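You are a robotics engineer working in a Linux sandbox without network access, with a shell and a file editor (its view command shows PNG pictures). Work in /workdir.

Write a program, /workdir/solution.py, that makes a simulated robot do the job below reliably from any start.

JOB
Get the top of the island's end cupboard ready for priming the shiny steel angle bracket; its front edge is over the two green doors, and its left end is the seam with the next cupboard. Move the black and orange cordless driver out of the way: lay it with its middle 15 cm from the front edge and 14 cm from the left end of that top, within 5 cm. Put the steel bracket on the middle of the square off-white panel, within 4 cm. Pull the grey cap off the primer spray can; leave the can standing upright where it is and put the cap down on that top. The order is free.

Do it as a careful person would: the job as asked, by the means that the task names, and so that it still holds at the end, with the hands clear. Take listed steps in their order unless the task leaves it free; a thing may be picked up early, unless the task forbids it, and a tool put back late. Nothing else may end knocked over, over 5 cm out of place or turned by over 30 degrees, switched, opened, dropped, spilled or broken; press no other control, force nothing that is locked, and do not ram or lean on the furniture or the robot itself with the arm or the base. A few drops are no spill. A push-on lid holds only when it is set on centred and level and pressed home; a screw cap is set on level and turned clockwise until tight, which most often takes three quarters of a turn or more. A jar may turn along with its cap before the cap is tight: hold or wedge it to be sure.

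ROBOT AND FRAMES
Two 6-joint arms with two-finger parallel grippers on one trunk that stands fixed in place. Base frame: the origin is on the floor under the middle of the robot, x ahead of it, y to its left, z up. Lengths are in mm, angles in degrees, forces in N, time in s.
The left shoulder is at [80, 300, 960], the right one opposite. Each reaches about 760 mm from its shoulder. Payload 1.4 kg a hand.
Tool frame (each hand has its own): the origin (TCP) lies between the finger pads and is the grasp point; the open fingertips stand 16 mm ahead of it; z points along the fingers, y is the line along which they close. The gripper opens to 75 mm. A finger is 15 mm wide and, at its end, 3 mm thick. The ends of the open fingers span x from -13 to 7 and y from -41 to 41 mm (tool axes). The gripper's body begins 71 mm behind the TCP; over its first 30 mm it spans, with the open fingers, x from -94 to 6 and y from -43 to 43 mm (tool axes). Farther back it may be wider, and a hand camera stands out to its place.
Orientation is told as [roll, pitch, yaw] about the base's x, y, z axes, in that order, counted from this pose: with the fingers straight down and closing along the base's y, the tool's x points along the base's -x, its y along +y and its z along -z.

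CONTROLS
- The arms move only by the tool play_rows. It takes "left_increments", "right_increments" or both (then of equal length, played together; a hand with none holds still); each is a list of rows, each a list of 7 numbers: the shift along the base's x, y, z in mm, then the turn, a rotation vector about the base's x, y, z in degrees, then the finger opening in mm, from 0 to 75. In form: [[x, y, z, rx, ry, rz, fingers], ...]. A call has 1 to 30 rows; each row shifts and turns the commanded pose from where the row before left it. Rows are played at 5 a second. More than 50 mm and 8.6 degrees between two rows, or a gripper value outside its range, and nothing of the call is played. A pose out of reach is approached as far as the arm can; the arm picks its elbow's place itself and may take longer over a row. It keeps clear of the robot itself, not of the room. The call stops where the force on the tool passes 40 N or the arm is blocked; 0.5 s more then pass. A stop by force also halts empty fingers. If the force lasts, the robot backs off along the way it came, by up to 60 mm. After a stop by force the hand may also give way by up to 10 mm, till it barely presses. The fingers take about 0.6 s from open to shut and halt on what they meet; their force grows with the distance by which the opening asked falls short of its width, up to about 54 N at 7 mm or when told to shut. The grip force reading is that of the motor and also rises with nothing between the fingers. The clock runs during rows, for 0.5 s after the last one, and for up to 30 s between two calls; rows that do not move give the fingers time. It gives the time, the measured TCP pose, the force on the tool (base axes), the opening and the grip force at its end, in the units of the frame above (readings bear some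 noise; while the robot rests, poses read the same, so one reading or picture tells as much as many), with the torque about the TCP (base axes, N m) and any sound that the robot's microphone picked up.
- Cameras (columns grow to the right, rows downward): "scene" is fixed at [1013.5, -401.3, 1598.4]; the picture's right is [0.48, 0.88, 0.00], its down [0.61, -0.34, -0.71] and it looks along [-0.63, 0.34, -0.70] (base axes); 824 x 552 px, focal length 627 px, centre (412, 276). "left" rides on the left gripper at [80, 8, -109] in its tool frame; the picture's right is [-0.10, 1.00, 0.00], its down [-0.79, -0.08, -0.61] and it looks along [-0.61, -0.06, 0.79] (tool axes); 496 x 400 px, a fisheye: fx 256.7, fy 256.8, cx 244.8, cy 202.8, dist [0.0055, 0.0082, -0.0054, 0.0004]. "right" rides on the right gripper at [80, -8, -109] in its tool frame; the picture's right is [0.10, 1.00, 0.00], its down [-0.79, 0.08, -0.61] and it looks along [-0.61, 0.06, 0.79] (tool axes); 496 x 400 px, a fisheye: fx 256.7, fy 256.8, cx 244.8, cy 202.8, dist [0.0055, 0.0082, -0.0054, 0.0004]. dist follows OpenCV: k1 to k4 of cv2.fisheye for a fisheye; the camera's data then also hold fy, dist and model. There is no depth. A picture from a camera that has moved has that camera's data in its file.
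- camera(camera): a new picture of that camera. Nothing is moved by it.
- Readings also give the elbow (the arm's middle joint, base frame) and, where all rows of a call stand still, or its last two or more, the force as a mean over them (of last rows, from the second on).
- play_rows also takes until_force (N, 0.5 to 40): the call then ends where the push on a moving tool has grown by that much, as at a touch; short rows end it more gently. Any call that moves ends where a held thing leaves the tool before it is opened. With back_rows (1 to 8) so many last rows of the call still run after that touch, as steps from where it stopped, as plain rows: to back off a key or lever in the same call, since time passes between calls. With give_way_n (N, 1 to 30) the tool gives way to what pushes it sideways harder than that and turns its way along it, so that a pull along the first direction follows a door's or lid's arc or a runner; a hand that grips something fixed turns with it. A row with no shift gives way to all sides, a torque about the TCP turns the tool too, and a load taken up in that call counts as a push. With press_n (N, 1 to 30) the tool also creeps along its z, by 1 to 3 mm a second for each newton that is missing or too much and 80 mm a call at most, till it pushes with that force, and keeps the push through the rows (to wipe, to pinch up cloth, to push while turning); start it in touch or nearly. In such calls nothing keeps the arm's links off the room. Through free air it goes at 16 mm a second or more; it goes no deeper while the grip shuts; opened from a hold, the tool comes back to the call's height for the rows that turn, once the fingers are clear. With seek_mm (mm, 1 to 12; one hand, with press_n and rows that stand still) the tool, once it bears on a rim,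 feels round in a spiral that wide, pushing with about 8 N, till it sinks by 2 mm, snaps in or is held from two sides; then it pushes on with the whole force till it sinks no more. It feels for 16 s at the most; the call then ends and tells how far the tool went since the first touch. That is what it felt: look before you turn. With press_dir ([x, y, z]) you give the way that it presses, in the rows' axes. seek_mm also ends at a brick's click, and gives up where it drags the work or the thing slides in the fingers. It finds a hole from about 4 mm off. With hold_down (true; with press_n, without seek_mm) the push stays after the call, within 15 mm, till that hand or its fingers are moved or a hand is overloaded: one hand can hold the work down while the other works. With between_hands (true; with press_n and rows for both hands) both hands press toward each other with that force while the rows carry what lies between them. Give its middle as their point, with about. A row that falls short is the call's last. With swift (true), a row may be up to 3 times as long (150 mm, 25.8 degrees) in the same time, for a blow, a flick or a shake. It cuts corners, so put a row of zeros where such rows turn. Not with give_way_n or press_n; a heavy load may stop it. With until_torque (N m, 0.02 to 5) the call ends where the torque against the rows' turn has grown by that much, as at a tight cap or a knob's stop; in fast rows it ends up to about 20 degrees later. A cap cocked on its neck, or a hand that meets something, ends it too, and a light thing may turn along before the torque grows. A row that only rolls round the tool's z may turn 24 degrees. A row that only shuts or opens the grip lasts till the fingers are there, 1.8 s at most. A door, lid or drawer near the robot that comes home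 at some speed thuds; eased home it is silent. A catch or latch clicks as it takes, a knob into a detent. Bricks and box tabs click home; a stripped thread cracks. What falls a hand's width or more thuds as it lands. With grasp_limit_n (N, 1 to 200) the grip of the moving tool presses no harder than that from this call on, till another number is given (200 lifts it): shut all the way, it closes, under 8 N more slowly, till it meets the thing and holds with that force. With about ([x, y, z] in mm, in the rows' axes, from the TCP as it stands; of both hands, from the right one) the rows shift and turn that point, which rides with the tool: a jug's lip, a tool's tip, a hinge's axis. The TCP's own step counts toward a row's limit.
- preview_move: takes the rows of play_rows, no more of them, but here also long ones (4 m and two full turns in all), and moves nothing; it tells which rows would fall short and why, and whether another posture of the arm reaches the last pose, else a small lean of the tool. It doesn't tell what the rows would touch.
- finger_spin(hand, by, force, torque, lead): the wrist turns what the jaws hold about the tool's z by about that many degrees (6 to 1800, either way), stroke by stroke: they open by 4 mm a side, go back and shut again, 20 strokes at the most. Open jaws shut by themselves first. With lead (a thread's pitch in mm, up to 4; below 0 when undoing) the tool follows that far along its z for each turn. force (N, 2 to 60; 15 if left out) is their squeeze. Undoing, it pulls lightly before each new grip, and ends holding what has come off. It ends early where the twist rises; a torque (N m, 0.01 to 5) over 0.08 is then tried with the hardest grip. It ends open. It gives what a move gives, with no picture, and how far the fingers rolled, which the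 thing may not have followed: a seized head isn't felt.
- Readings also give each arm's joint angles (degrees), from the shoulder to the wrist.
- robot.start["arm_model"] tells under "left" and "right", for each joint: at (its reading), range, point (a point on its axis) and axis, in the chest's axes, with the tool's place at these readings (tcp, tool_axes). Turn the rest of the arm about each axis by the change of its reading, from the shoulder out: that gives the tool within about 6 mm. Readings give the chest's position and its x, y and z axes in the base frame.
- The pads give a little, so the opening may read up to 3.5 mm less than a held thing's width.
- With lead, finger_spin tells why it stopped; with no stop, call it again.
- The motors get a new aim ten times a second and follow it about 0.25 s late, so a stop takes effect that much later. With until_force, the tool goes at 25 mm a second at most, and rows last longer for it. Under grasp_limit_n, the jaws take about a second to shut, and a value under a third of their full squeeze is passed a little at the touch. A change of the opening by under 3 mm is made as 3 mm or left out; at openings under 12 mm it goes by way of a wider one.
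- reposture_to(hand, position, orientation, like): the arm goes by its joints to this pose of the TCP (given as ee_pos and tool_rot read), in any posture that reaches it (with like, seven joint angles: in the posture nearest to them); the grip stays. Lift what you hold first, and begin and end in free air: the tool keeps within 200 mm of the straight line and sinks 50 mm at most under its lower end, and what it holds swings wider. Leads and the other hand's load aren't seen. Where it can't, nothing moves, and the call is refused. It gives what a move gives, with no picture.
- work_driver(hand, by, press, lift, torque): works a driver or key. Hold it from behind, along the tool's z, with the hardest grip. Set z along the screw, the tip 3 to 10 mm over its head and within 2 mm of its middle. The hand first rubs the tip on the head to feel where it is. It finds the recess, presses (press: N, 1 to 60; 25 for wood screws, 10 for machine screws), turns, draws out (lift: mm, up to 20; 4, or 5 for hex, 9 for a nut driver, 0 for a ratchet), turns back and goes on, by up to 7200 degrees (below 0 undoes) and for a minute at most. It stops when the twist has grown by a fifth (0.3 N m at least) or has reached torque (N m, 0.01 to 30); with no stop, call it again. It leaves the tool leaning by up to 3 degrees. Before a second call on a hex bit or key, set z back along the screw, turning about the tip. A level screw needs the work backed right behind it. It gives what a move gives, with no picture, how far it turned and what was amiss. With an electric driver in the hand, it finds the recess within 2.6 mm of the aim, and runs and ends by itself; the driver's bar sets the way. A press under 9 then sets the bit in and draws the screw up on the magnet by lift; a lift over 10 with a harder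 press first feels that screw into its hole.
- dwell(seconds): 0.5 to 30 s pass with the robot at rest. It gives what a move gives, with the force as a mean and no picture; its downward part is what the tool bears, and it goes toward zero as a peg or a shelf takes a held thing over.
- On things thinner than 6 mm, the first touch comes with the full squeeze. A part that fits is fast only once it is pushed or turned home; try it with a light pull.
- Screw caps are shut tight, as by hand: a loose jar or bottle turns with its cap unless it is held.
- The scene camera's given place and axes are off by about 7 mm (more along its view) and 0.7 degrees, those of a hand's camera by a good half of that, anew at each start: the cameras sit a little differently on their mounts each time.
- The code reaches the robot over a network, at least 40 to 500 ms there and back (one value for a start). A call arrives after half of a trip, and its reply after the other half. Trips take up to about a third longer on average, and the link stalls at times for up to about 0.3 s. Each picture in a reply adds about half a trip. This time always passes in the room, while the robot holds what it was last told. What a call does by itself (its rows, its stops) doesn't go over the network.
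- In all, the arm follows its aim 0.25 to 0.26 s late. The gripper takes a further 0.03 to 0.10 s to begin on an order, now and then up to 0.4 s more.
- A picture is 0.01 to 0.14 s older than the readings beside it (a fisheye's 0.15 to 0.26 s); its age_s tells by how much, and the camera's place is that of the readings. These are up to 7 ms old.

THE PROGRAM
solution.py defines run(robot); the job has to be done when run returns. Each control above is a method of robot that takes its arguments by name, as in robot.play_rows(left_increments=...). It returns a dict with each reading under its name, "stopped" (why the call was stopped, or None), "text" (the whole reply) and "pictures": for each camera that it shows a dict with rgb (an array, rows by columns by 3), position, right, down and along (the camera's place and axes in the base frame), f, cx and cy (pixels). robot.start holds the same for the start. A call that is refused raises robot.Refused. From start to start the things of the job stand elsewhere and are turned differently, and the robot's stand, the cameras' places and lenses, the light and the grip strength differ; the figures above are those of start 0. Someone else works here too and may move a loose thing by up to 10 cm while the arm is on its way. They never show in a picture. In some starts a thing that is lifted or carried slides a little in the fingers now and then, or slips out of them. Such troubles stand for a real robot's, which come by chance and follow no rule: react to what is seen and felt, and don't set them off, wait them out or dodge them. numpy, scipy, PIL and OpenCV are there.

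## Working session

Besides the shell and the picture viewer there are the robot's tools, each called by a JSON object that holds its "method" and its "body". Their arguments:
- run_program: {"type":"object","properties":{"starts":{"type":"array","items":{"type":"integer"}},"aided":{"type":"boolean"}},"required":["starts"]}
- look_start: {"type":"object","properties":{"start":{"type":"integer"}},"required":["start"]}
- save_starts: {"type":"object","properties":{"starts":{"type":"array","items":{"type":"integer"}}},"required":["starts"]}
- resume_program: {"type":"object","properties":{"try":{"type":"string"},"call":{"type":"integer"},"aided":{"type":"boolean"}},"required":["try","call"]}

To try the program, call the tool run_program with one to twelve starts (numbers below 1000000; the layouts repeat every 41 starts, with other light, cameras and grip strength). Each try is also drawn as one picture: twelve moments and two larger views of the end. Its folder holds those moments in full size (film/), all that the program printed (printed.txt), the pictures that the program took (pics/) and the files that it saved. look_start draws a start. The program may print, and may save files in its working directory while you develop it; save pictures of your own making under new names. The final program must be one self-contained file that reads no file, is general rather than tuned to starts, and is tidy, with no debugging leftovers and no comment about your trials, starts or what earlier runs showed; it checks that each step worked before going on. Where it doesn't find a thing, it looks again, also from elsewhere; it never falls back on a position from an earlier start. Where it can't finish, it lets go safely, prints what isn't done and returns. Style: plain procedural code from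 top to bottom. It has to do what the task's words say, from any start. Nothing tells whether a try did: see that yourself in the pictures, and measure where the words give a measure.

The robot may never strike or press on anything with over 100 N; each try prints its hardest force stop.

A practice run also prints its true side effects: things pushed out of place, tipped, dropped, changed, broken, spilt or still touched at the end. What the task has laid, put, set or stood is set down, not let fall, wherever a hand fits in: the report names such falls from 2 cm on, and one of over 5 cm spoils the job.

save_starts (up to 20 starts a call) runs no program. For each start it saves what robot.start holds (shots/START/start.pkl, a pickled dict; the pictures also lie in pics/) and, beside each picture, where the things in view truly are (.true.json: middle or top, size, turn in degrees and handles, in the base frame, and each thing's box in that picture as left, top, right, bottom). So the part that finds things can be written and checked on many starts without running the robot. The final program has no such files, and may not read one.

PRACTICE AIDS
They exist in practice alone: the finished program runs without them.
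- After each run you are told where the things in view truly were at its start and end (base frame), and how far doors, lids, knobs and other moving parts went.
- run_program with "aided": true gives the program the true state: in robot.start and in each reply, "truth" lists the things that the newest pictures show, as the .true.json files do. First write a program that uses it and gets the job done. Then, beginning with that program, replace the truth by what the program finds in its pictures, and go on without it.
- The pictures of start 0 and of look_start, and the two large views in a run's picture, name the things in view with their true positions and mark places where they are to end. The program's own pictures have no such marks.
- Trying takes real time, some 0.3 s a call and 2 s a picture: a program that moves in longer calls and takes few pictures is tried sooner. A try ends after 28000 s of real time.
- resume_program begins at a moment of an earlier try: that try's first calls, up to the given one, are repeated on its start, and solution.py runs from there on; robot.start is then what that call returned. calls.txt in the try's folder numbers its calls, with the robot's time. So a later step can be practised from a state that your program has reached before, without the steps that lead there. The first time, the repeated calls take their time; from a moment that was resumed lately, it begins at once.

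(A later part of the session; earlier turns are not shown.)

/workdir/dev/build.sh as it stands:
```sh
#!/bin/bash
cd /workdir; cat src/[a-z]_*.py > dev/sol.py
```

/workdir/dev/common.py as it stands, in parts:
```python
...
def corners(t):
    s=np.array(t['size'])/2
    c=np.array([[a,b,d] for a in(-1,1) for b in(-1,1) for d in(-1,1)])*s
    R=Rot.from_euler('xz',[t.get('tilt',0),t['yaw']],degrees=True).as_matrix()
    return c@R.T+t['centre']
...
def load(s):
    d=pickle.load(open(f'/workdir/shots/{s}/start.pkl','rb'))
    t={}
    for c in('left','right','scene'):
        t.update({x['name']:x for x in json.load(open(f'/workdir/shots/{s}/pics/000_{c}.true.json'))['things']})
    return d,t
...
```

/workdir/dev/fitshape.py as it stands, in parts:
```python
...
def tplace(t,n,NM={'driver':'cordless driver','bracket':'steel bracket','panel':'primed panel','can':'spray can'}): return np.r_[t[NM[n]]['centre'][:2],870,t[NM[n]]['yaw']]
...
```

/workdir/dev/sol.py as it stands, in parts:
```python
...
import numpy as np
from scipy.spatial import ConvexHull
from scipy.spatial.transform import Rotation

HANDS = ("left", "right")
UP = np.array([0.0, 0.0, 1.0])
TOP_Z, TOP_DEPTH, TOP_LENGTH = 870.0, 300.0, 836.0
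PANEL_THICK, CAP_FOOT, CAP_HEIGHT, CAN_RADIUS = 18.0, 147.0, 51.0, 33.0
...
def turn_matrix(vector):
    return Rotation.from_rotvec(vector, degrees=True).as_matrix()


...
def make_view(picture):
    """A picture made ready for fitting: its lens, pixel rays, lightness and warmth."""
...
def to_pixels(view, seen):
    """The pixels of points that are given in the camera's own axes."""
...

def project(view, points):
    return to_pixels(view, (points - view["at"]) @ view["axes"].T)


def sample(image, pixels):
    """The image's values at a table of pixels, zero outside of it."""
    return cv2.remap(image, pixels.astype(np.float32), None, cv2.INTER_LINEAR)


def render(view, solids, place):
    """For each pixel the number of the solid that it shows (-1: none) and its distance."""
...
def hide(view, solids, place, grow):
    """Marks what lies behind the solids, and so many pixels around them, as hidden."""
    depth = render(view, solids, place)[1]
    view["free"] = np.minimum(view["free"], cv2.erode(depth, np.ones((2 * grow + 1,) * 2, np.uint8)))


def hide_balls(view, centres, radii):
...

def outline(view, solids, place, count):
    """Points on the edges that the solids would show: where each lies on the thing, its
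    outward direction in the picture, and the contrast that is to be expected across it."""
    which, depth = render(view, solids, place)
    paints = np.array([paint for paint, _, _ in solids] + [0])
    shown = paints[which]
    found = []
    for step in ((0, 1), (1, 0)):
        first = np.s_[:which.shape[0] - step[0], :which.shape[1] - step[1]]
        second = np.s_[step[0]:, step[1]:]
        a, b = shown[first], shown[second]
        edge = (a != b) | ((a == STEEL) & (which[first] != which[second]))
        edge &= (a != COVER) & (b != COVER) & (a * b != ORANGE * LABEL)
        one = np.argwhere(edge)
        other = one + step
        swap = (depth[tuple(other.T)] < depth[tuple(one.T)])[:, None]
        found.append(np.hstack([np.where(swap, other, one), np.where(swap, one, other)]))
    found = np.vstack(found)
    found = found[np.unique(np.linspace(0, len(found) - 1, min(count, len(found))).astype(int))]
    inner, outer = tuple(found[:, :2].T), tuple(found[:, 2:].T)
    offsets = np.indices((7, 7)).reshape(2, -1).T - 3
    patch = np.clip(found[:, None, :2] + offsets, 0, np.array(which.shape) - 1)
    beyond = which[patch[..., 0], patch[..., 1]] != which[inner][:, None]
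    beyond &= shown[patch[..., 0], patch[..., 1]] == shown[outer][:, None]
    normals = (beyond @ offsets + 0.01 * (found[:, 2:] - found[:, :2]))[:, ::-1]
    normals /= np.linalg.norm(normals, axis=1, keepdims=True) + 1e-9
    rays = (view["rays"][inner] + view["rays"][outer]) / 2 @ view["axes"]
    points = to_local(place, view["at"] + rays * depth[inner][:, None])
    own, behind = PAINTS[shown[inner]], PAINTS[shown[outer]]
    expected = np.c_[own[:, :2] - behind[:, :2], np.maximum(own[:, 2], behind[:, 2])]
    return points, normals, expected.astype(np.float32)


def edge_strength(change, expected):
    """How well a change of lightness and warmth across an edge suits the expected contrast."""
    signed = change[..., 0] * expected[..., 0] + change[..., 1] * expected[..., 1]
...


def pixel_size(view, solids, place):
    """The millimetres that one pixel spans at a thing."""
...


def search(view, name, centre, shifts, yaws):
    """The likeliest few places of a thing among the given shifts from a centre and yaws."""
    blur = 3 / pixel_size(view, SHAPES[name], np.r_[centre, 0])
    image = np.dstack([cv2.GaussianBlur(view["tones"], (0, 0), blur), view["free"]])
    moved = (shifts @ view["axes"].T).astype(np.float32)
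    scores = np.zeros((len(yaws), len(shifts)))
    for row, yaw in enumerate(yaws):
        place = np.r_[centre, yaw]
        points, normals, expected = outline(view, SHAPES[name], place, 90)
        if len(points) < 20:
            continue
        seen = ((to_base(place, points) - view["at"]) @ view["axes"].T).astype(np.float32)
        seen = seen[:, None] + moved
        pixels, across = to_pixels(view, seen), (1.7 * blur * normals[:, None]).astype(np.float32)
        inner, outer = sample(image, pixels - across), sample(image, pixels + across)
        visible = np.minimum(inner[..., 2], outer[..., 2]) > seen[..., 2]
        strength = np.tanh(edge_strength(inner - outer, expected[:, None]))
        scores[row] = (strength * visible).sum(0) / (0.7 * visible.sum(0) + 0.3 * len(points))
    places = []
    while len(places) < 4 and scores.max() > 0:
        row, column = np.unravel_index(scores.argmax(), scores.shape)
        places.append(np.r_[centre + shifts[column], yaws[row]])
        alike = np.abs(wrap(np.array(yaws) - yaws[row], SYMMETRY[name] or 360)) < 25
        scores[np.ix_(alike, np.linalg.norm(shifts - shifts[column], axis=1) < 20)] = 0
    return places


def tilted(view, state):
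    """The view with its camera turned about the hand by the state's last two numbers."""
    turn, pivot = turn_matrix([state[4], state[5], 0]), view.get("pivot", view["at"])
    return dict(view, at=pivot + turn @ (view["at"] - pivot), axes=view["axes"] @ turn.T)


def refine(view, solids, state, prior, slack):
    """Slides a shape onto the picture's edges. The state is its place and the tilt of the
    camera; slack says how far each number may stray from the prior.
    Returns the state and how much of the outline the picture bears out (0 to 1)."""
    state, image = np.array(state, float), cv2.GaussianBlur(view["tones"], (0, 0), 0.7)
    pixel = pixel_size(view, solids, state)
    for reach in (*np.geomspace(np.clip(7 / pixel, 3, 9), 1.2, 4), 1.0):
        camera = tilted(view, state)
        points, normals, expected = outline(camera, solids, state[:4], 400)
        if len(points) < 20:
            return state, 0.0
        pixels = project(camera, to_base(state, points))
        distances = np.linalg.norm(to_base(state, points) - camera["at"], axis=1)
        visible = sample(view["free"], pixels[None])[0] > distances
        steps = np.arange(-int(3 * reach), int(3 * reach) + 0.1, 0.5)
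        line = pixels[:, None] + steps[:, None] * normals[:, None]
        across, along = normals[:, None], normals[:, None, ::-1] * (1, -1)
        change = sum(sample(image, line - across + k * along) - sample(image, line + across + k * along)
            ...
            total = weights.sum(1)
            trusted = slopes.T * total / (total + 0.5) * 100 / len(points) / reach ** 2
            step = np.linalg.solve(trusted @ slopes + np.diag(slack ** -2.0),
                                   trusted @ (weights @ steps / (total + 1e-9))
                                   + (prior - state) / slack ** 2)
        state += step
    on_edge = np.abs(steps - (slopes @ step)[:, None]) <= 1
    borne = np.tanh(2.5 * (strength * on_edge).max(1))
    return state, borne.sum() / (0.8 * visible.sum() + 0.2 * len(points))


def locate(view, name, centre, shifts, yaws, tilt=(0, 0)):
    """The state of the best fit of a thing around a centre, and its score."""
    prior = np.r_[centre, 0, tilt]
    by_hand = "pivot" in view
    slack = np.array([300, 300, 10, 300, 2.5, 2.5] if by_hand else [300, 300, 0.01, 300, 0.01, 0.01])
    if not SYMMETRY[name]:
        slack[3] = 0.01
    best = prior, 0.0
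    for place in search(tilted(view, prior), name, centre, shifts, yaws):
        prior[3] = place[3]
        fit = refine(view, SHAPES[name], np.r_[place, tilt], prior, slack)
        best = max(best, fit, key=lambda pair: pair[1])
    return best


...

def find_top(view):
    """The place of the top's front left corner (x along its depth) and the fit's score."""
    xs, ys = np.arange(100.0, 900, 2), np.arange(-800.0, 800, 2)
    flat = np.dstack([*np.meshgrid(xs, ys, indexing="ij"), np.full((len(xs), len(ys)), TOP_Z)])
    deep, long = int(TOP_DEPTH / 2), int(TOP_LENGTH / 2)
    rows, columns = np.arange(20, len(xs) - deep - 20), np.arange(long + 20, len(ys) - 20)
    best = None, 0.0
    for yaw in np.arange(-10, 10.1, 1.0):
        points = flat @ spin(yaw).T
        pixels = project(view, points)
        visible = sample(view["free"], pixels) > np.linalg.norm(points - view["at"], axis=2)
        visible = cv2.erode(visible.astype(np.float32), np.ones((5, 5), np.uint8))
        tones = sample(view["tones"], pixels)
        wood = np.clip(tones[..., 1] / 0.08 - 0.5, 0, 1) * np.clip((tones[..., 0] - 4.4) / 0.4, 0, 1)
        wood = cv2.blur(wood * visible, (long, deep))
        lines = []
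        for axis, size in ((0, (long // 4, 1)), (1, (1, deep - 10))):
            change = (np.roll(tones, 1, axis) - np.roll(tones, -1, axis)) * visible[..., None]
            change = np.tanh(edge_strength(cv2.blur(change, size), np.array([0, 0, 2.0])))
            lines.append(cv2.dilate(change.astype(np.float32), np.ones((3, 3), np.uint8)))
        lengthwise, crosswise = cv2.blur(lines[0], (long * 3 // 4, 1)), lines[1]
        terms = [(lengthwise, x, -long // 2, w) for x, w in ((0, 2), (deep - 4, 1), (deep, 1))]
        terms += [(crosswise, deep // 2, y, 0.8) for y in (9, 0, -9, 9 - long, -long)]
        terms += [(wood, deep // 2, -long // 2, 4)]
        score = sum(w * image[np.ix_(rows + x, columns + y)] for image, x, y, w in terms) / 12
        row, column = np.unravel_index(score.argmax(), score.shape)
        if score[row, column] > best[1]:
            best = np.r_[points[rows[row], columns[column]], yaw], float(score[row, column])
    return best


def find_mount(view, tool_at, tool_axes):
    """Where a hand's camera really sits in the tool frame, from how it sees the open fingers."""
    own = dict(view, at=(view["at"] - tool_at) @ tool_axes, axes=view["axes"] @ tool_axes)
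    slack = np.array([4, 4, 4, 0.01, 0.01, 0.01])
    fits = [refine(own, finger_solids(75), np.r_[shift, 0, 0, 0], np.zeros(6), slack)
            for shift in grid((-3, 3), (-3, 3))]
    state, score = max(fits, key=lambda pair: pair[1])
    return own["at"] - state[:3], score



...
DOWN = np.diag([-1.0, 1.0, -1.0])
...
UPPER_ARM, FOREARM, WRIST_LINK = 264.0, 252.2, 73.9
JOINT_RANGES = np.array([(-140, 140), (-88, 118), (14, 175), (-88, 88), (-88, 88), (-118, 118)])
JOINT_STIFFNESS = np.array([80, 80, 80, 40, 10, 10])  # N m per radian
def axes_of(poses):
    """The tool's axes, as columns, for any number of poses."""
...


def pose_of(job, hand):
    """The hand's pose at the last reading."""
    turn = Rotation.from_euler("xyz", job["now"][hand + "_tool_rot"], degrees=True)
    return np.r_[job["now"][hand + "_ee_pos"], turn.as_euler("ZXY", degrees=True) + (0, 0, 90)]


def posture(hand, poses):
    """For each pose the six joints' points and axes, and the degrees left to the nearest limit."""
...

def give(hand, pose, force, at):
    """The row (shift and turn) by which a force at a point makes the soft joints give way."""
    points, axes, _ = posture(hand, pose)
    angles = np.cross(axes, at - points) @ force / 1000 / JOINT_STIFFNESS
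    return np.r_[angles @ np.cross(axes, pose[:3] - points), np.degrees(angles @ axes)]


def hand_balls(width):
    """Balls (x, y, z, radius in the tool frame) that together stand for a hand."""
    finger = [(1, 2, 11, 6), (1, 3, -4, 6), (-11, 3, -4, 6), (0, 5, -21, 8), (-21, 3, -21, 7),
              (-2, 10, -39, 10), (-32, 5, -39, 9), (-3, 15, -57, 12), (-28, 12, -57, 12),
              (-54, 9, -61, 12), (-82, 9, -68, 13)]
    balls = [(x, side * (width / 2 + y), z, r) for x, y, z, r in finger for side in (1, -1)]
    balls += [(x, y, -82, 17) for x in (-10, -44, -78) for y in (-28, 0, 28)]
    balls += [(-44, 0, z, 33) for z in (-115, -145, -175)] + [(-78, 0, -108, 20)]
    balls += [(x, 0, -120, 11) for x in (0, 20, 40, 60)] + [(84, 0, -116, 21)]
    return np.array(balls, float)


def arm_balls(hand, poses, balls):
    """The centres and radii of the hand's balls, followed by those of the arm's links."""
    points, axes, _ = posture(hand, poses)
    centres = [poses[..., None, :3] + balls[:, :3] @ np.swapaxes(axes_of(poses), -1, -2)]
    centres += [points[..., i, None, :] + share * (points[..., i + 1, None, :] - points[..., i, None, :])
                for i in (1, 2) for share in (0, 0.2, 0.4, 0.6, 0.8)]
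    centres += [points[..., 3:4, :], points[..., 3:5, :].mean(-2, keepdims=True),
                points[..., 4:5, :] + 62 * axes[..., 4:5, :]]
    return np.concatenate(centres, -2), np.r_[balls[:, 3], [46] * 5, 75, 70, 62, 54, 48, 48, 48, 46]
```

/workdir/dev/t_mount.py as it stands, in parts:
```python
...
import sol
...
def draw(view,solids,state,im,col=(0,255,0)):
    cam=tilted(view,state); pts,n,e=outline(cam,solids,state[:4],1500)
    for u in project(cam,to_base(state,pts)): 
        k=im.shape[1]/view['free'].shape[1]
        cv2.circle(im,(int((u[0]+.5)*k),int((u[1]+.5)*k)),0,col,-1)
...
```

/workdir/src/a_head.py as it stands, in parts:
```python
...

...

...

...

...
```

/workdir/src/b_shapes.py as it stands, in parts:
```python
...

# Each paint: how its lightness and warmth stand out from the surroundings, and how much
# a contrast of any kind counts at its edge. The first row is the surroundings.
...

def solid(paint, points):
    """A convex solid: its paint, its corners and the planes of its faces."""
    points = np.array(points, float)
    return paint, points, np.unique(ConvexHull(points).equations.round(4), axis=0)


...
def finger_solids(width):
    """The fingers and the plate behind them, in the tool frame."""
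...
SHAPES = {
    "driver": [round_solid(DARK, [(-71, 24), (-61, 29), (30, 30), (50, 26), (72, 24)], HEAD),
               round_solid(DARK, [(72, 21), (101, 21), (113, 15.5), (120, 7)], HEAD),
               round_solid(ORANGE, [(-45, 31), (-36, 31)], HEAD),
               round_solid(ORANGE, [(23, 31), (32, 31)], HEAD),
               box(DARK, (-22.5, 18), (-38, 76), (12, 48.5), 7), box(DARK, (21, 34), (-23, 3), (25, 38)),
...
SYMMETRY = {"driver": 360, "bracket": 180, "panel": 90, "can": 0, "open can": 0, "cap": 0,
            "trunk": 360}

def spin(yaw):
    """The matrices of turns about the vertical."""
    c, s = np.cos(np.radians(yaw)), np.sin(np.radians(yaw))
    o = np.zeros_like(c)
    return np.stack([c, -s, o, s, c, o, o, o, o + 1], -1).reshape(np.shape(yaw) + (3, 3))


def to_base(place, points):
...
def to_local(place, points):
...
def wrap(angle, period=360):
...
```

```bash
cd /workdir; python - <<'E'
s=open('src/b_shapes.py').read()
a=s.index('# Each paint'); b=s.index('def solid')
s=s[:a]+'''# Each paint: how its lightness and warmth stand out at its edge, how much a contrast of any
# kind counts there, and the ranges of its lightness and warmth beside those of the wood.
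AROUND, DARK, ORANGE, GREY, LABEL, PALE, RIM, STEEL, FINGER, COVER = range(10)
PAINTS = np.array([[0, 0, 0, -9, 9, -9, 9],
                   [-2, 0, 0, -9, -0.35, -9, 0.2],
                   [-0.3, 2, 0, -9, 9, 0.15, 9],
                   [0, -3, 0.4, -0.75, 0.45, -0.35, -0.1],
                   [0, 0, 1, -9, 9, -9, 9],
                   [1, -6, 0.3, 0.03, 0.6, -0.35, -0.06],
                   [0, -4, 0.4, -9, 9, -9, 9],
                   [0, -3, 0.7, -0.85, 0.45, -0.35, -0.05],
                   [-3, 0, 0, -9, 9, -9, 9],
                   [0, 0, 0, -9, 9, -9, 9]], np.float32)


'''+s[b:]
s=s.replace('''def spin(yaw):''','''# The room that things take up, as blocks: x from, x to, y from, y to, z from, z to, and a
# radius by which the block is widened sideways. The top's second block covers what may lie behind it.
BLOCKS = {
    "driver": [(-72, 72, -87, -26, 0, 61, 0), (72, 120, -78, -35, 8, 52, 0), (120, 170, -60, -53, 26, 34, 0),
               (-42, -24, -100, -86, 22, 38, 0), (-23, 18, -26, 70, 11, 51, 0), (-44, 71, 69, 147, 0, 75, 0)],
    "bracket": [(-60, -54, -25, 25, 0, 50, 0), (54, 60, -25, 25, 0, 50, 0), (-54, 54, -25, 25, 0, 6, 0)],
    "panel": [(-100, 100, -100, 100, 0, PANEL_THICK, 0)],
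    "can": [(0, 0, 0, 0, 0, CAP_FOOT + CAP_HEIGHT, CAN_RADIUS)],
    "open can": [(0, 0, 0, 0, 0, 179, CAN_RADIUS)],
    "cap": [(0, 0, 0, 0, 0, CAP_HEIGHT, CAN_RADIUS)],
    "top": [(-10, 2000, -TOP_LENGTH, 2000, -TOP_Z, 0, 0), (TOP_DEPTH + 40, 2000, -2000, 2000, 0, 65, 0)],
    "trunk": [(-78, 162, -432, 432, 0, 859, 0), (60, 60, 300, 300, 0, 1000, 45),
              (60, 60, -300, -300, 0, 1000, 45)],
}


def spin(yaw):''')
s+='''

def grid(*ranges):
    return np.array(list(itertools.product(*ranges)), float)


def distance_from(name, place, points):
    """How far the points lie outside a thing's blocks."""
    local = to_local(place, points).T.astype(np.float32)
    nearest = np.inf
    for *bounds, radius in BLOCKS[name]:
        x, y, z = (np.maximum(bounds[2 * i] - local[i], local[i] - bounds[2 * i + 1]) for i in range(3))
        nearest = np.minimum(nearest, corner_distance(corner_distance(x, y) - radius, z))
    return nearest.T


def corner_distance(a, b):
    return np.sqrt(np.maximum(a, 0) ** 2 + np.maximum(b, 0) ** 2) + np.minimum(np.maximum(a, b), 0)


def thing_balls(name):
    """Balls (x, y, z, radius in the thing's own frame) that together stand for a thing."""
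    balls = []
    for *bounds, widening in BLOCKS[name]:
        spans = np.reshape(bounds, (3, 2)) + 0.85 * widening * np.array([[-1, 1], [-1, 1], [0, 0]])
        radius = min(15, np.ptp(spans, axis=1).min() / 2)
        balls.append(grid(*[np.linspace(low + radius, high - radius, int((high - low - 2 * radius) / 35 + 1.9))
                            for low, high in spans], [radius]))
    return np.vstack(balls)
'''
open('src/b_shapes.py','w').write(s)

s=open('src/c_see.py').read()
s=s.replace('''def outline(view, solids, place, count):
    """Points on the edges that the solids would show: where each lies on the thing, its
    outward direction in the picture, and the contrast that is to be expected across it."""
    which, depth = render(view, solids, place)
    paints = np.array([paint for paint, _, _ in solids] + [0])
''','''def spread_over(rows, count):
    return rows[np.linspace(0, len(rows) - 1, min(count, len(rows))).astype(int)]


def outline(view, solids, place, count):
    """Points on the edges that the solids would show: where each lies on the thing, its
    outward direction in the picture, and the contrast that is to be expected across it.
    Then points inside of the edges, and the ranges of their tones."""
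    which, depth = render(view, solids, place)
    paints = np.array([paint for paint, _, _ in solids] + [AROUND])
''')
s=s.replace('''    found = np.vstack(found)
    found = found[np.unique(np.linspace(0, len(found) - 1, min(count, len(found))).astype(int))]
''','''    found = spread_over(np.vstack(found), count)
''')
s=s.replace('''    return points, normals, expected.astype(np.float32)
''','''    inside = tuple(spread_over(np.argwhere(PAINTS[:, 3:].clip(-8, 8).std(1)[shown] < 8), count // 3).T)
    patches = to_local(place, view["at"] + view["rays"][inside] @ view["axes"] * depth[inside][:, None])
    return points, normals, expected, patches, PAINTS[shown[inside], 3:]


def paint_match(view, seen, ranges):
    """The share of the visible points (in the camera's axes) whose tones lie in their ranges."""
    pixels = to_pixels(view, seen)
    tones, visible = sample(view["tones"], pixels), sample(view["free"], pixels) > np.linalg.norm(seen, axis=2)
    fitting = ((tones > ranges[:, None, 0::2]) & (tones < ranges[:, None, 1::2])).all(2)
    return (fitting & visible).sum(0) / (visible.sum(0) + 0.01)
''')
s=s.replace("np.argwhere(PAINTS[:, 3:].clip(-8, 8).std(1)[shown] < 8)","np.argwhere(np.isin(shown, (DARK, ORANGE, GREY, PALE, STEEL, FINGER)))")
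a=s.index('def search(view'); b=s.index('def tilted')
s=s[:a]+'''def search(view, name, centre, shifts, yaws):
    """The likeliest few places of a thing among the given shifts from a centre and yaws."""
    blur = 3 / pixel_size(view, SHAPES[name], np.r_[centre, 0])
    image = np.dstack([cv2.GaussianBlur(view["tones"], (0, 0), blur), view["free"]])
    moved = (shifts @ view["axes"].T).astype(np.float32)
    scores = np.zeros((len(yaws), len(shifts)))
    for row, yaw in enumerate(yaws):
        place = np.r_[centre, yaw]
        points, normals, expected, patches, ranges = outline(view, SHAPES[name], place, 90)
        if len(points) < 20 or len(patches) == 0:
            continue
        seen, inside = (in_camera(view, to_base(place, p)).astype(np.float32)[:, None] + moved
                        for p in (points, patches))
        pixels, across = to_pixels(view, seen), (1.7 * blur * normals[:, None]).astype(np.float32)
        inner, outer = sample(image, pixels - across), sample(image, pixels + across)
        visible = np.minimum(inner[..., 2], outer[..., 2]) > seen[..., 2]
        strength = np.tanh(edge_strength(inner - outer, expected[:, None]))
        scores[row] = (strength * visible).sum(0) / (0.7 * visible.sum(0) + 0.3 * len(points))
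        scores[row] *= 0.3 + 0.7 * paint_match(view, inside, ranges)
    places = []
    while len(places) < 3 and scores.max() > 0:
        row, column = np.unravel_index(scores.argmax(), scores.shape)
        places.append(np.r_[centre + shifts[column], yaws[row]])
        alike = np.abs(wrap(np.array(yaws) - yaws[row], SYMMETRY[name] or 360)) < 25
        scores[np.ix_(alike, np.linalg.norm(shifts - shifts[column], axis=1) < 15)] = 0
    return places


'''+s[b:]
s=s.replace('''def project(view, points):
    return to_pixels(view, (points - view["at"]) @ view["axes"].T)
''','''def in_camera(view, points):
    return (points - view["at"]) @ view["axes"].T


def project(view, points):
    return to_pixels(view, in_camera(view, points))
''')
s=s.replace('''        points, normals, expected = outline(camera, solids, state[:4], 400)
        if len(points) < 20:''','''        points, normals, expected, patches, ranges = outline(camera, solids, state[:4], 400)
        if len(points) < 20 or len(patches) == 0:''')
s=s.replace('''    return state, borne.sum() / (0.8 * visible.sum() + 0.2 * len(points))
''','''    painted = paint_match(view, in_camera(tilted(view, state), to_base(state, patches))[:, None], ranges)
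    return state, borne.sum() / (0.8 * visible.sum() + 0.2 * len(points)) * (0.3 + 0.7 * painted[0])
''')
s=s.replace('how much of the outline the picture bears out','how much of the shape the picture bears out')
a=s.index('def locate(view'); b=s.index('def find_top')
s=s[:a]+'''def best_fit(fits):
    return max(fits, key=lambda fit: fit[1], default=(None, 0.0))


def locate(view, name, centre, shifts, yaws, tilt=(0, 0)):
    """The state of the best fit of a thing around a centre, and its score.
    A hand is not quite where it is read to be, so its view may also rise and tilt."""
    slack = np.array([300, 300, 10, 300, 2.5, 2.5] if "pivot" in view else [300, 300, 0.01, 300, 0.01, 0.01])
    if not SYMMETRY[name]:
        slack[3] = 0.01
    places = search(tilted(view, np.r_[centre, 0, tilt]), name, centre, shifts, yaws)
    return best_fit(refine(view, SHAPES[name], np.r_[place, tilt], np.r_[place, tilt], slack) for place in places)


def measure_against_wood(view, top):
    """Makes the view's tones count from those of the top's bare wood."""
    points = to_base(top, grid(range(20, 290, 10), range(-810, 0, 10), [0]))
    pixels = project(view, points)[None]
    tones = sample(view["tones"], pixels)[sample(view["free"], pixels) > np.linalg.norm(points - view["at"], axis=1)]
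    tones = tones if len(tones) > 50 else view["tones"].reshape(-1, 2)[::50]
    tones = tones[tones[:, 0] > np.percentile(tones[:, 0], 90) - 0.7]
    warmth = np.percentile(tones[:, 1], 70, method="nearest")
    view["tones"] = view["tones"] - np.median(tones[np.abs(tones[:, 1] - warmth) < 0.06], axis=0)


'''+s[b:]
s=s.replace('''    best = None, 0.0
    for yaw in np.arange(-10''','''    neutral, bright = np.percentile(view["tones"][..., 1], 15), np.percentile(view["tones"][..., 0], 90)
    fits = []
    for yaw in np.arange(-10''')
s=s.replace('''np.clip(tones[..., 1] / 0.08 - 0.5, 0, 1) * np.clip((tones[..., 0] - 4.4) / 0.4, 0, 1)''','''np.clip((tones[..., 1] - neutral) / 0.07 - 1, 0, 1) * np.clip((tones[..., 0] - bright) / 0.4 + 2.2, 0, 1)''')
s=s.replace('''        if score[row, column] > best[1]:
            best = np.r_[points[rows[row], columns[column]], yaw], float(score[row, column])
    return best
''','''        fits.append((np.r_[points[rows[row] - 3, columns[column]], yaw], score[row, column]))
    return best_fit(fits)
''')
a=s.index('def find_mount(view')
s=s[:a]+'''def find_hand_mount(view, pose):
    """How far a hand's camera sits off its given place (tool axes), from how it sees the open fingers."""
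    own = seen_from_tool(view, pose)
    slack = np.array([3, 4, 3, 0.01, 0.01, 0.01])
    state, score = best_fit(refine(own, finger_solids(75), np.r_[shift, 0, 0, 0, 0], np.zeros(6), slack)
                            for shift in grid((-3, 3), (-3, 3)))
    return -state[:3], score


def seen_from_tool(view, pose):
    return dict(view, at=(view["at"] - pose[:3]) @ axes_of(pose), axes=view["axes"] @ axes_of(pose))


def find_scene_mount(view):
    """The scene camera's true place and axes, from how it sees the robot's own trunk."""
    view = dict(view, tones=view["tones"] - np.float32([np.percentile(view["tones"][..., 0], 70), 0.2]))
    slack, steps = np.array([12, 12, 7, 0.7, 0.7, 0.7]), range(-48, 49, 4)
    state, score = best_fit(refine(view, SHAPES["trunk"], np.r_[place, 0, 0], np.zeros(6), slack)
                            for place in search(view, "trunk", np.zeros(3), grid(steps, steps, [0]), [-1.5, 0, 1.5]))
    if state is None:
        return {}, score
    camera = tilted(view, state)
    return {"at": to_local(state, camera["at"]), "axes": camera["axes"] @ spin(state[3])}, score
'''
open('src/c_see.py','w').write(s)
s=open('dev/t_mount.py').read().replace("pts,n,e=outline","pts,n,*e=outline"); open('dev/t_mount.py','w').write(s)
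E
dev/build.sh
cat > dev/t_obj.py <<'E'
import sys,time; sys.path.insert(0,'/workdir/dev')
from common import *
from sol import *
from t_mount import draw
NM={'driver':'cordless driver','bracket':'steel bracket','panel':'primed panel','can':'spray can'}
def cview(s):
    d,t=load(s); v=make_view(d['pictures']['scene'])
    def mask(v):
        for h in HANDS: hide_balls(v,*arm_balls(h,pose_of({'now':d},h),hand_balls(75)))
    fr=v['free'].copy(); mask(v)
    m,sc=find_scene_mount(v); v.update(m); v['free']=fr; mask(v)
    return d,t,v,sc
def wide(v,n,top,things,excl=None):
    fits=[]
    for tile in range(4):
        cen=to_base(top,[150,-105-209*tile,0]); spots=cen+grid(range(-156,157,6),range(-108,109,6),[0])
        for o,pl in things.items():
            if o not in(n,'panel') and n!='panel': spots=spots[distance_from(o,pl,spots+UP*25)>18]
        if 'panel' in things and n!='panel': spots[distance_from('panel',things['panel'],spots+UP)<0,2]+=18
        if excl is not None: spots=spots[np.linalg.norm(spots[:,:2]-excl,axis=1)>40]
        fits.append(locate(v,n,cen,spots-cen,np.arange(0,SYMMETRY[n] or 1,10)))
    return best_fit(fits)
if __name__=='__main__':
  E=[]
  for s in range(20):
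    d,t,v,sc=cview(s); o='%d cal %.2f '%(s,sc)
    pl,sc=find_top(v); c=t['island end cupboard top']['top']
    e=[to_base(pl,[150,-140,0])[:2]-[c[0],c[1]+278]]
    o+='top %s %.2f '%(e[0],sc); measure_against_wood(v,pl); th={}
    for n in('can','driver','panel','bracket'):
        t0=time.time(); st,sc=wide(v,n,pl,th); tr=t[NM[n]]; e.append(st[:2]-tr['centre'][:2]); t1=time.time()-t0
        f=wide(v,n,pl,th,np.array(tr['centre'][:2]))[1] if n!='driver' or s%4==0 else 0
        o+='| %s %s %.2f f%.2f %.0fs '%(n[:3],e[-1],sc,f,t1)
        if n=='can': o+='open %.2f '%locate(v,'open can',st[:3],np.zeros((1,3)),[0])[1]
        if n in('can','driver'): hide(v,SHAPES[n],st,2)
        th[n]=st[:4]
    o+='cap f%.2f'%wide(v,'cap',pl,th)[1]
    print(o,flush=True)
E
python dev/t_obj.py
```

```text
0 cal 0.88 top [0. 1.] 0.75 | can [-0.9  0.5] 0.87 f0.83 1s open 0.24 | dri [ 1.  -0.5] 0.84 f0.32 8s | pan [2.1 0.2] 0.85 f0.37 2s | bra [-1.3  0.6] 0.77 f0.38 3s cap f0.34
1 cal 0.90 top [ 2. -1.] 0.68 | can [2.  2.2] 0.90 f0.36 1s open 0.28 | dri [1.5 1.1] 0.91 f0.00 7s | pan [ 3.1 -1.3] 0.91 f0.43 2s | bra [ 0.9 -0.5] 0.80 f0.42 3s cap f0.52
2 cal 0.73 top [ 2. -1.] 0.54 | can [-1.2 -3.6] 0.87 f0.85 1s open 0.29 | dri [-0.8 -2.7] 0.92 f0.00 7s | pan [-1.3 -1.3] 0.77 f0.39 2s | bra [-1.6 -2.2] 0.68 f0.41 3s cap f0.50
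3 cal 0.83 top [4. 1.] 0.71 | can [1.2 0.8] 0.87 f0.50 1s open 0.24 | dri [-0.6  0.3] 0.91 f0.00 6s | pan [-0.4  0.2] 0.89 f0.48 2s | bra [-2.1  0.6] 0.83 f0.51 3s cap f0.39
4 cal 0.85 top [6. 3.] 0.60 | can [1.  1.8] 0.83 f0.45 1s open 0.25 | dri [0.7 0.7] 0.88 f0.29 8s | pan [1.7 2.9] 0.88 f0.46 2s | bra [-0.  3.] 0.68 f0.45 2s cap f0.47
5 cal 0.90 top [-2.  1.] 0.68 | can [0.3 1.6] 0.88 f0.40 1s open 0.27 | dri [-0.3  1.3] 0.90 f0.00 6s | pan [0.6 0.3] 0.90 f0.59 2s | bra [-0.1  0.6] 0.80 f0.53 2s cap f0.38
6 cal 0.76 top [ 2. -3.] 0.67 | can [-1.7  6.6] 0.89 f0.90 1s open 0.21 | dri [-1.6  4.7] 0.86 f0.00 6s | pan [-0.8  8.1] 0.86 f0.42 2s | bra [-1.2  5.5] 0.79 f0.40 3s cap f0.51
7 cal 0.81 top [2. 1.] 0.69 | can [3.  1.2] 0.81 f0.45 1s open 0.19 | dri [ 1.8 -0.1] 0.80 f0.00 8s | pan [2.2 1.8] 0.82 f0.36 2s | bra [-3.7  0.6] 0.84 f0.48 3s cap f0.47
8 cal 0.89 top [10. -1.] 0.73 | can [-1.1 -1.2] 0.84 f0.42 1s open 0.24 | dri [-0.2 -0.7] 0.91 f0.37 7s | pan [-0.1 -1.3] 0.86 f0.44 2s | bra [-0.7 -1.7] 0.68 f0.44 3s cap f0.43
9 cal 0.81 top [0. 3.] 0.73 | can [0.3 3. ] 0.83 f0.41 1s open 0.50 | dri [-0.6  1.4] 0.89 f0.00 7s | pan [0.1 2.2] 0.89 f0.47 2s | bra [0.4 1.9] 0.77 f0.51 3s cap f0.36
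10 cal 0.88 top [-4. -7.] 0.70 | can [14.9  0.2] 0.54 f0.54 1s open 0.46 | dri [-0.6 -2.2] 0.90 f0.00 7s | pan [-1.4 -2.6] 0.89 f0.47 2s | bra [-3.3 -1.3] 0.76 f0.55 3s cap f0.59
11 cal 0.87 top [2. 1.] 0.69 | can [-0.  -1.5] 0.89 f0.43 1s open 0.28 | dri [-0.4 -0.4] 0.85 f0.00 8s | pan [-0.4 -1.1] 0.85 f0.35 2s | bra [-2.4 -0.1] 0.71 f0.42 2s cap f0.38
12 cal 0.72 top [2. 1.] 0.63 | can [1.7 0.4] 0.87 f0.34 1s open 0.25 | dri [ 0.1 -1.2] 0.83 f0.35 7s | pan [0.4 1.8] 0.83 f0.46 2s | bra [-1.7  2.6] 0.72 f0.49 3s cap f0.55
13 cal 0.80 top [ 0. -3.] 0.63 | can [ 1.2 -5.6] 0.90 f0.43 1s open 0.28 | dri [ 1.5 -3.4] 0.80 f0.00 7s | pan [ 0.9 -5. ] 0.81 f0.39 2s | bra [ 1.4 -2.7] 0.80 f0.41 3s cap f0.55
14 cal 0.69 top [-2.  1.] 0.82 | can [-3.1  2.6] 0.88 f0.46 1s open 0.24 | dri [-2.3  1.5] 0.87 f0.00 8s | pan [-1.3  0.2] 0.93 f0.47 2s | bra [-1.2  1. ] 0.82 f0.54 3s cap f0.43
15 cal 0.83 top [-3.2  0.8] 0.63 | can [-0.5 -2. ] 0.79 f0.35 1s open 0.25 | dri [-0.4 -1.4] 0.89 f0.00 7s | pan [ 0.5 -0.5] 0.87 f0.61 2s | bra [-1.2  0.1] 0.71 f0.57 3s cap f0.39
16 cal 0.91 top [ 0. -1.] 0.78 | can [0.1 0.4] 0.94 f0.38 1s open 0.26 | dri [ 0.5 -0.3] 0.87 f0.34 7s | pan [ 0.8 -1.2] 0.93 f0.35 2s | bra [ 0.  -0.4] 0.86 f0.42 3s cap f0.43
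17 cal 0.91 top [-2.  1.] 0.73 | can [-0.1  0.8] 0.83 f0.41 1s open 0.54 | dri [-0.3  0.3] 0.89 f0.00 7s | pan [0.5 0.2] 0.88 f0.58 2s | bra [-0.5 -0.7] 0.69 f0.45 3s cap f0.44
18 cal 0.81 top [0. 1.] 0.74 | can [ 1.3 -1.6] 0.80 f0.52 1s open 0.25 | dri [ 0.2 -1.1] 0.81 f0.00 8s | pan [ 0.9 -0.9] 0.92 f0.42 2s | bra [-0.5 -0.5] 0.82 f0.48 3s cap f0.41
19 cal 0.92 top [0. 1.] 0.67 | can [0.3 3.5] 0.93 f0.93 1s open 0.31 | dri [0.3 2.3] 0.83 f0.00 6s | pan [1.5 1.2] 0.74 f0.41 2s | bra [-0.9  2. ] 0.88 f0.41 2s cap f0.39
```

```bash
cd /workdir; cat > src/e_look.py <<'E'


# ---------------------------------------------------------------- looking about

FOUND = 0.62
NEARBY = grid(range(-18, 19, 3), range(-18, 19, 3), [0])


def balls_of(job, hand):
    """The balls of a hand as it is now, with those of what it holds."""
    return np.vstack([hand_balls(job["now"][hand + "_width"]), job["load"][hand]])


def hide_arms(job, view, hands):
    for hand in hands:
        hide_balls(view, *arm_balls(hand, pose_of(job, hand), balls_of(job, hand)))


def take_view(job, camera):
    """A new picture from the camera's true place, with the robot's own parts marked as hidden."""
    view = make_view(job["robot"].camera(camera=camera)["pictures"][camera])
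    if camera == "scene":
        view.update(job["mounts"]["scene"])
    else:
        pose = pose_of(job, camera)
        view.update(at=view["at"] + axes_of(pose) @ job["mounts"][camera], pivot=pose[:3])
        own = seen_from_tool(view, pose)
        hide(own, finger_solids(job["now"][camera + "_width"]), np.zeros(4), 5)
        view["free"] = own["free"]
    hide_arms(job, view, [hand for hand in HANDS if hand != camera])
    if "top" in job["things"]:
        measure_against_wood(view, job["things"]["top"])
    return view


def free_spots(job, name, spots):
    """Those of the spots on the top where the thing could stand, raised where the panel lies."""
    for other, place in job["things"].items():
        if other in SYMMETRY and name not in (other, "panel") and other != "panel":
            spots = spots[distance_from(other, place, spots + 25 * UP) > 18]
    if name != "panel" and "panel" in job["things"]:
        spots = spots + PANEL_THICK * UP * (distance_from("panel", job["things"]["panel"], spots + UP) < 0)[:, None]
    return spots


def find(job, view, name):
    """Looks for a thing at its last place, then all over the top. Returns its place or None."""
    last = job["things"].get(name)
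    if last is not None:
        state, score = locate(view, name, last[:3], NEARBY, [last[3]])
        if score > FOUND:
            return np.r_[state[:2], last[2], state[3]]
    fits = []
    for along in np.arange(0.125, 1, 0.25) * TOP_LENGTH:
        centre = to_base(job["things"]["top"], (TOP_DEPTH / 2, -along, 0))
        spots = free_spots(job, name, centre + grid(range(-156, 157, 6), range(-108, 109, 6), [0]))
        state, score = locate(view, name, centre, spots - centre, np.arange(0, SYMMETRY[name] or 1, 10))
        if score > 0.6 * FOUND:
            fits += [(state, score), locate(view, name, state[:3], NEARBY, [state[3]], state[4:])]
    state, score = best_fit(fits)
    if score < FOUND:
        return None
    return np.r_[state[:2], TOP_Z + PANEL_THICK * (state[2] > TOP_Z + PANEL_THICK / 2), state[3]]


def survey(job, camera, names):
    """Brings the places of the named things up to date with one picture. Returns those not seen."""
    view, missing = take_view(job, camera), []
    for name in ("can", "open can", "driver", "cap", "panel", "bracket"):
        if name in names:
            place = find(job, view, name)
            if place is None:
                missing.append(name)
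            else:
                job["things"][name] = place
        if name in job["things"] and name not in ("panel", "bracket"):
            hide(view, SHAPES[name], job["things"][name], 2)
    return missing
E
cat > src/f_move.py <<'E'


# ---------------------------------------------------------------- moving

WANTED_GAP, FINGER_BALLS = 32.0, 14
TURN_WORTH = np.array([1, 1, 1, 2.5, 2.5, 2.5])  # mm of a hand's travel that each number of a pose stands for


def gaps(job, hand, poses, balls, taking=None):
    """For each pose: the room left to the joints' limits, the other arm and each thing.
    The fingers may come close to the thing that they are taking."""
    centres, radii = arm_balls(hand, poses, balls)
    other = HANDS[hand == "left"]
    found = [3 * posture(hand, poses)[2],
             gap_between(centres, radii, *arm_balls(other, pose_of(job, other), balls_of(job, other)))]
    for name, place in job["things"].items():
        some = np.s_[FINGER_BALLS * (name == taking):-UPPER_ARM_BALLS]
        found.append((distance_from(name, place, centres[..., some, :]) - radii[some]).min(-1))
    return np.stack(found, -1)


def gap_between(centres, radii, other_centres, other_radii):
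    """The least gap between each of several sets of balls and one other set, if it is small."""
    found = np.full(centres.shape[:-1], 2 * WANTED_GAP)
    close = cKDTree(other_centres).query(centres, distance_upper_bound=150)[0] < 150
    if close.any():
        found[close] = (cdist(centres[close], other_centres) - other_radii).min(1) \
            - np.broadcast_to(radii, close.shape)[close]
    return found.min(-1)


def crowding(found):
    """A cost that grows as the gaps fall short of the wanted one, and steeply near a touch."""
    return (np.maximum(WANTED_GAP - found, 0) ** 2 / 10 + np.maximum(6 - found, 0) * 60).sum(-1)


def between(corners, count):
    """So many poses on each leg from one corner to the next, the first corner left out."""
    shares = np.linspace(0, 1, count + 1)[1:, None]
    poses = corners[..., :-1, None, :] + shares * np.diff(corners, axis=-2)[..., None, :]
    return poses.reshape(corners.shape[:-2] + (-1, 6))


def plan_route(job, hand, goal):
    """The corners of a short way to the goal that keeps clear of everything.
    What the hand holds is kept low and well over the top."""
    start, balls = pose_of(job, hand), balls_of(job, hand)
    best = np.linspace(start, goal, 4)
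    spread = np.array([70, 70, 70, 25, 8, 15]) * np.array([[0], [1], [1], [0]])
    random = np.random.default_rng(0)
    for number in range(16):
        routes = best + random.normal(size=(60, 4, 6)) * spread * (random.random((60, 4, 6)) < 0.5)
        routes[0] = best
        poses = between(routes, 8)
        crowded = crowding(gaps(job, hand, poses, balls))
        if number == 0 and crowded[0].max() <= crowded[0, -1] + 1:
            break
        if len(job["load"][hand]):
            over = to_local(job["things"]["top"], poses[..., :3])
            crowded += 0.1 * over[..., 2] + 3 * np.maximum(np.abs(over[..., 0] - TOP_DEPTH / 2) - 105, 0)
        length = np.linalg.norm(np.diff(routes, axis=1) * TURN_WORTH, axis=2).sum(1)
        best = routes[np.argmin(crowded.mean(1) + 0.3 * crowded.max(1) + 0.05 * length)]
        spread = spread * 0.87
    least = gaps(job, hand, np.vstack([start, between(best, 25)]), balls)
    if (least.min(0) < np.minimum(4, least[[0, -1]].min(0) - 4)).any():
        raise RuntimeError(f"no clear way for the {hand} hand")
    return best


def rows_along(poses, opening):
    """The rows from each pose to the next, and two that let the hand come to rest."""
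    turns = Rotation.from_matrix(axes_of(poses))
    steps = np.c_[np.diff(poses[:, :3], axis=0), (turns[1:] * turns[:-1].inv()).as_rotvec(degrees=True)]
    return [[*map(float, step), float(opening)] for step in np.vstack([steps, np.zeros((2, 6))])]


def play(job, paths):
    """Shifts and turns the hands as their paths (poses, by hand) do."""
    rows = {hand + "_increments": rows_along(path, job["opening"][hand]) for hand, path in paths.items()}
    for first in range(0, max(map(len, rows.values())), 30):
        job["now"] = job["robot"].play_rows(**{key: some[first:first + 30] for key, some in rows.items()})
        if job["now"]["stopped"]:
            raise RuntimeError(f"a move was stopped: {job['now']['stopped']}")


def glide(job, hand, corners, pace=20):
    """Plays straight legs between the corners, at so many mm a row."""
    path = [corners[0]]
    for corner in corners[1:]:
        rows = int(np.linalg.norm((corner - path[-1]) * TURN_WORTH) / pace) + 1
        path += list(np.linspace(path[-1], corner, rows + 1)[1:])
    play(job, {hand: np.array(path)})


def settle(job, hand, goal, within):
    """Takes out what the soft joints have left the hand short of its goal."""
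    for _ in range(4):
        miss = np.linalg.norm((goal - pose_of(job, hand)) * TURN_WORTH)
        if miss < within:
            return
        if miss > 45:
            break
        glide(job, hand, [pose_of(job, hand), goal], 8)
    if np.linalg.norm((goal - pose_of(job, hand)) * TURN_WORTH) > 12 + within:
        raise RuntimeError(f"the {hand} hand is held back")


def go_straight(job, hand, goal, within=6, pace=12):
    glide(job, hand, [pose_of(job, hand), goal], pace)
    settle(job, hand, goal, within)


def travel(job, hand, goal, within=12, pace=20):
    glide(job, hand, plan_route(job, hand, goal), pace)
    settle(job, hand, goal, within)


def set_fingers(job, hand, opening):
    """Opens or shuts the fingers and returns the width at which they halt."""
    job["opening"][hand] = opening
    play(job, {hand: np.tile(pose_of(job, hand), (2, 1))})
    return job["now"][hand + "_width"]
E
python - <<'E'
s=open('/workdir/src/d_arm.py').read()
a=s.index('def give('); b=s.index('def hand_balls')
s=s[:a]+'''def pose_from(position, axes):
    return np.r_[position, Rotation.from_matrix(axes @ DOWN).as_euler("ZXY", degrees=True) + (0, 0, 90)]


def pushing(hand, pose, lift, at):
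    """The pose to ask for so that the soft joints, held at the given pose, lift a point with so many N."""
    points, axes, _ = posture(hand, pose)
    angles = np.degrees(np.cross(axes, at - points) @ UP * lift / 1000 / JOINT_STIFFNESS)
    position, tool = pose[:3], axes_of(pose)
    for point, axis, angle in zip(points[::-1], axes[::-1], angles[::-1]):
        turn = turn_matrix(axis * angle)
        position, tool = point + turn @ (position - point), turn @ tool
    return pose_from(position, tool)


def backed(poses, distance):
    """The poses drawn back along their fingers."""
    return np.concatenate([poses[..., :3] - distance * axes_of(poses)[..., 2], poses[..., 3:]], -1)


def raised(poses, height):
    return poses + (0, 0, height, 0, 0, 0)


'''+s[b:]
a=s.index('    centres += [points[..., i, None')
s=s[:a]+'''    centres += [points[..., 4:5, :] + 62 * axes[..., 4:5, :], points[..., 3:5, :].mean(-2, keepdims=True)]
    centres += [points[..., i, None, :] + share * (points[..., i - 1, None, :] - points[..., i, None, :])
                for i, shares in ((3, (0, 0.2, 0.4, 0.6, 0.8, 1)), (2, (0.25, 0.5, 0.75, 1))) for share in shares]
    return np.concatenate(centres, -2), np.r_[balls[:, 3], 46, 48, 48, 48, 54, 62, 70, 75, [46] * UPPER_ARM_BALLS]
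'''
s=s.replace('''JOINT_RANGES =''','''UPPER_ARM_BALLS = 4
JOINT_RANGES =''')
s=s.replace('''    turn = Rotation.from_euler("xyz", job["now"][hand + "_tool_rot"], degrees=True)
    return np.r_[job["now"][hand + "_ee_pos"], turn.as_euler("ZXY", degrees=True) + (0, 0, 90)]
''','''    turn = Rotation.from_euler("xyz", job["now"][hand + "_tool_rot"], degrees=True)
    return pose_from(job["now"][hand + "_ee_pos"], turn.as_matrix() @ DOWN)
''')
open('/workdir/src/d_arm.py','w').write(s)
s=open('/workdir/src/a_head.py').read()
s=s.replace("from scipy.spatial import ConvexHull\n","from scipy.spatial import ConvexHull, cKDTree\nfrom scipy.spatial.distance import cdist\n")
open('/workdir/src/a_head.py','w').write(s)
E
dev/build.sh
cat > dev/t_hand.py <<'E'
import sys,time; sys.path.insert(0,'/workdir/dev')
from common import *
from sol import *
from t_mount import draw
from fitshape import tplace
d,t=load(0)
class Rb:
    def camera(s,camera): return s.r
rb=Rb()
job={'robot':rb,'now':d,'load':{h:np.zeros((0,4)) for h in HANDS},'things':{'top':np.array([300,375,870,0.])},'mounts':{}}
for h in HANDS: job['mounts'][h],sc=find_hand_mount(make_view(d['pictures'][h]),pose_of(job,h)); print(h,job['mounts'][h],sc)
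L4=pickle.load(open('runs/004_start0/log.pkl','rb')); L5=pickle.load(open('runs/005_start0/log.pkl','rb'))
ims=[]
for L,i,n in [(L4,0,'driver'),(L4,1,'driver'),(L4,2,'driver'),(L4,7,'can'),(L4,8,'can'),(L4,9,'can'),(L5,0,'can'),(L4,10,'can'),(L4,11,'can'),(L4,12,'can'),(L5,2,'can'),(L5,7,'open can')]:
    tag,c,r,now=L[i]; rb.r=r; job['now']=now
    t0=time.time(); v=take_view(job,c); tp=tplace(t,n.split()[-1])
    st,sc=locate(v,n,tp[:3],NEARBY,[tp[3]])
    print(i,c,n,pose_of(job,c),'err',st-np.r_[tp,0,0],'%.2f %.1fs'%(sc,time.time()-t0))
    im=r['pictures'][c]['rgb'][:,:,::-1].copy(); im[v['free']<130]//=2
    draw(v,SHAPES[n],st,im); ims.append(im)
cv2.imwrite('dev/c.png',np.vstack([np.hstack(ims[i:i+4]) for i in range(0,12,4)]))
E
python dev/t_hand.py
```

```text
left [ 2.6 -5.1 -4.8] 0.8935469511557088
right [-1.5  0.7 -0.2] 0.889762436591076
0 left driver [ 397.3   88.2  986.5 -108.     0.4   74.9] err [ 0.5 -1.   1.9 -0.5  0.8 -0.8] 0.79 0.5s
1 left driver [ 395.7   88.1  941.4 -108.1   -0.5   75. ] err [-0.3 -0.8  1.4 -0.5  0.1  0.1] 0.84 0.6s
2 left driver [ 396.5   87.9  900.8 -108.1    0.1   74.8] err [-0.3  1.3 -1.3 -0.9 -2.2  0.2] 0.70 0.8s
7 right can [ 529.2 -148.4 1016.5   70.2   -0.1   12.1] err [-3.9 -0.7 -8.   0.  -2.9 -1.7] 0.91 0.3s
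8 right can [ 541.3 -111.   999.1   69.9    0.5   12.1] err [-1.4 -3.3 -8.6  0.  -2.4 -1.7] 0.91 0.3s
9 right can [558.  -73.7 987.4  69.8  -0.3  11.6] err [ 0.5 -4.6 -7.9  0.  -0.9 -2. ] 0.76 0.4s
0 right can [575.4 -22.5 970.3  69.7  -0.2  11.9] err [ 3.8 -5.8  3.3  0.   0.4 -2.5] 0.80 0.4s
10 left can [ 517.3  108.9 1105.5  -65.     0.1   30.1] err [-2.8  0.9 -6.7 -0.   2.7  1.8] 0.85 0.3s
11 left can [ 533.9   73.1 1083.9  -65.1   -0.2   30. ] err [-2.4  3.8 -4.2  0.   3.1  2. ] 0.86 0.3s
12 left can [ 553.4   37.1 1066.3  -64.8    0.5   29.8] err [-2.3  3.4 -0.4  0.   3.3  1.9] 0.67 0.3s
2 left can [ 575.8  -12.9 1048.5  -64.8   -0.1   29.9] err [-5.3  2.2  2.9  0.   2.9  2.7] 0.39 0.3s
7 right open can [582.  -16.9 966.4  69.3   1.   11.1] err [14.7 15.   0.8  0.  -1.  -0.9] 0.50 0.4s
```

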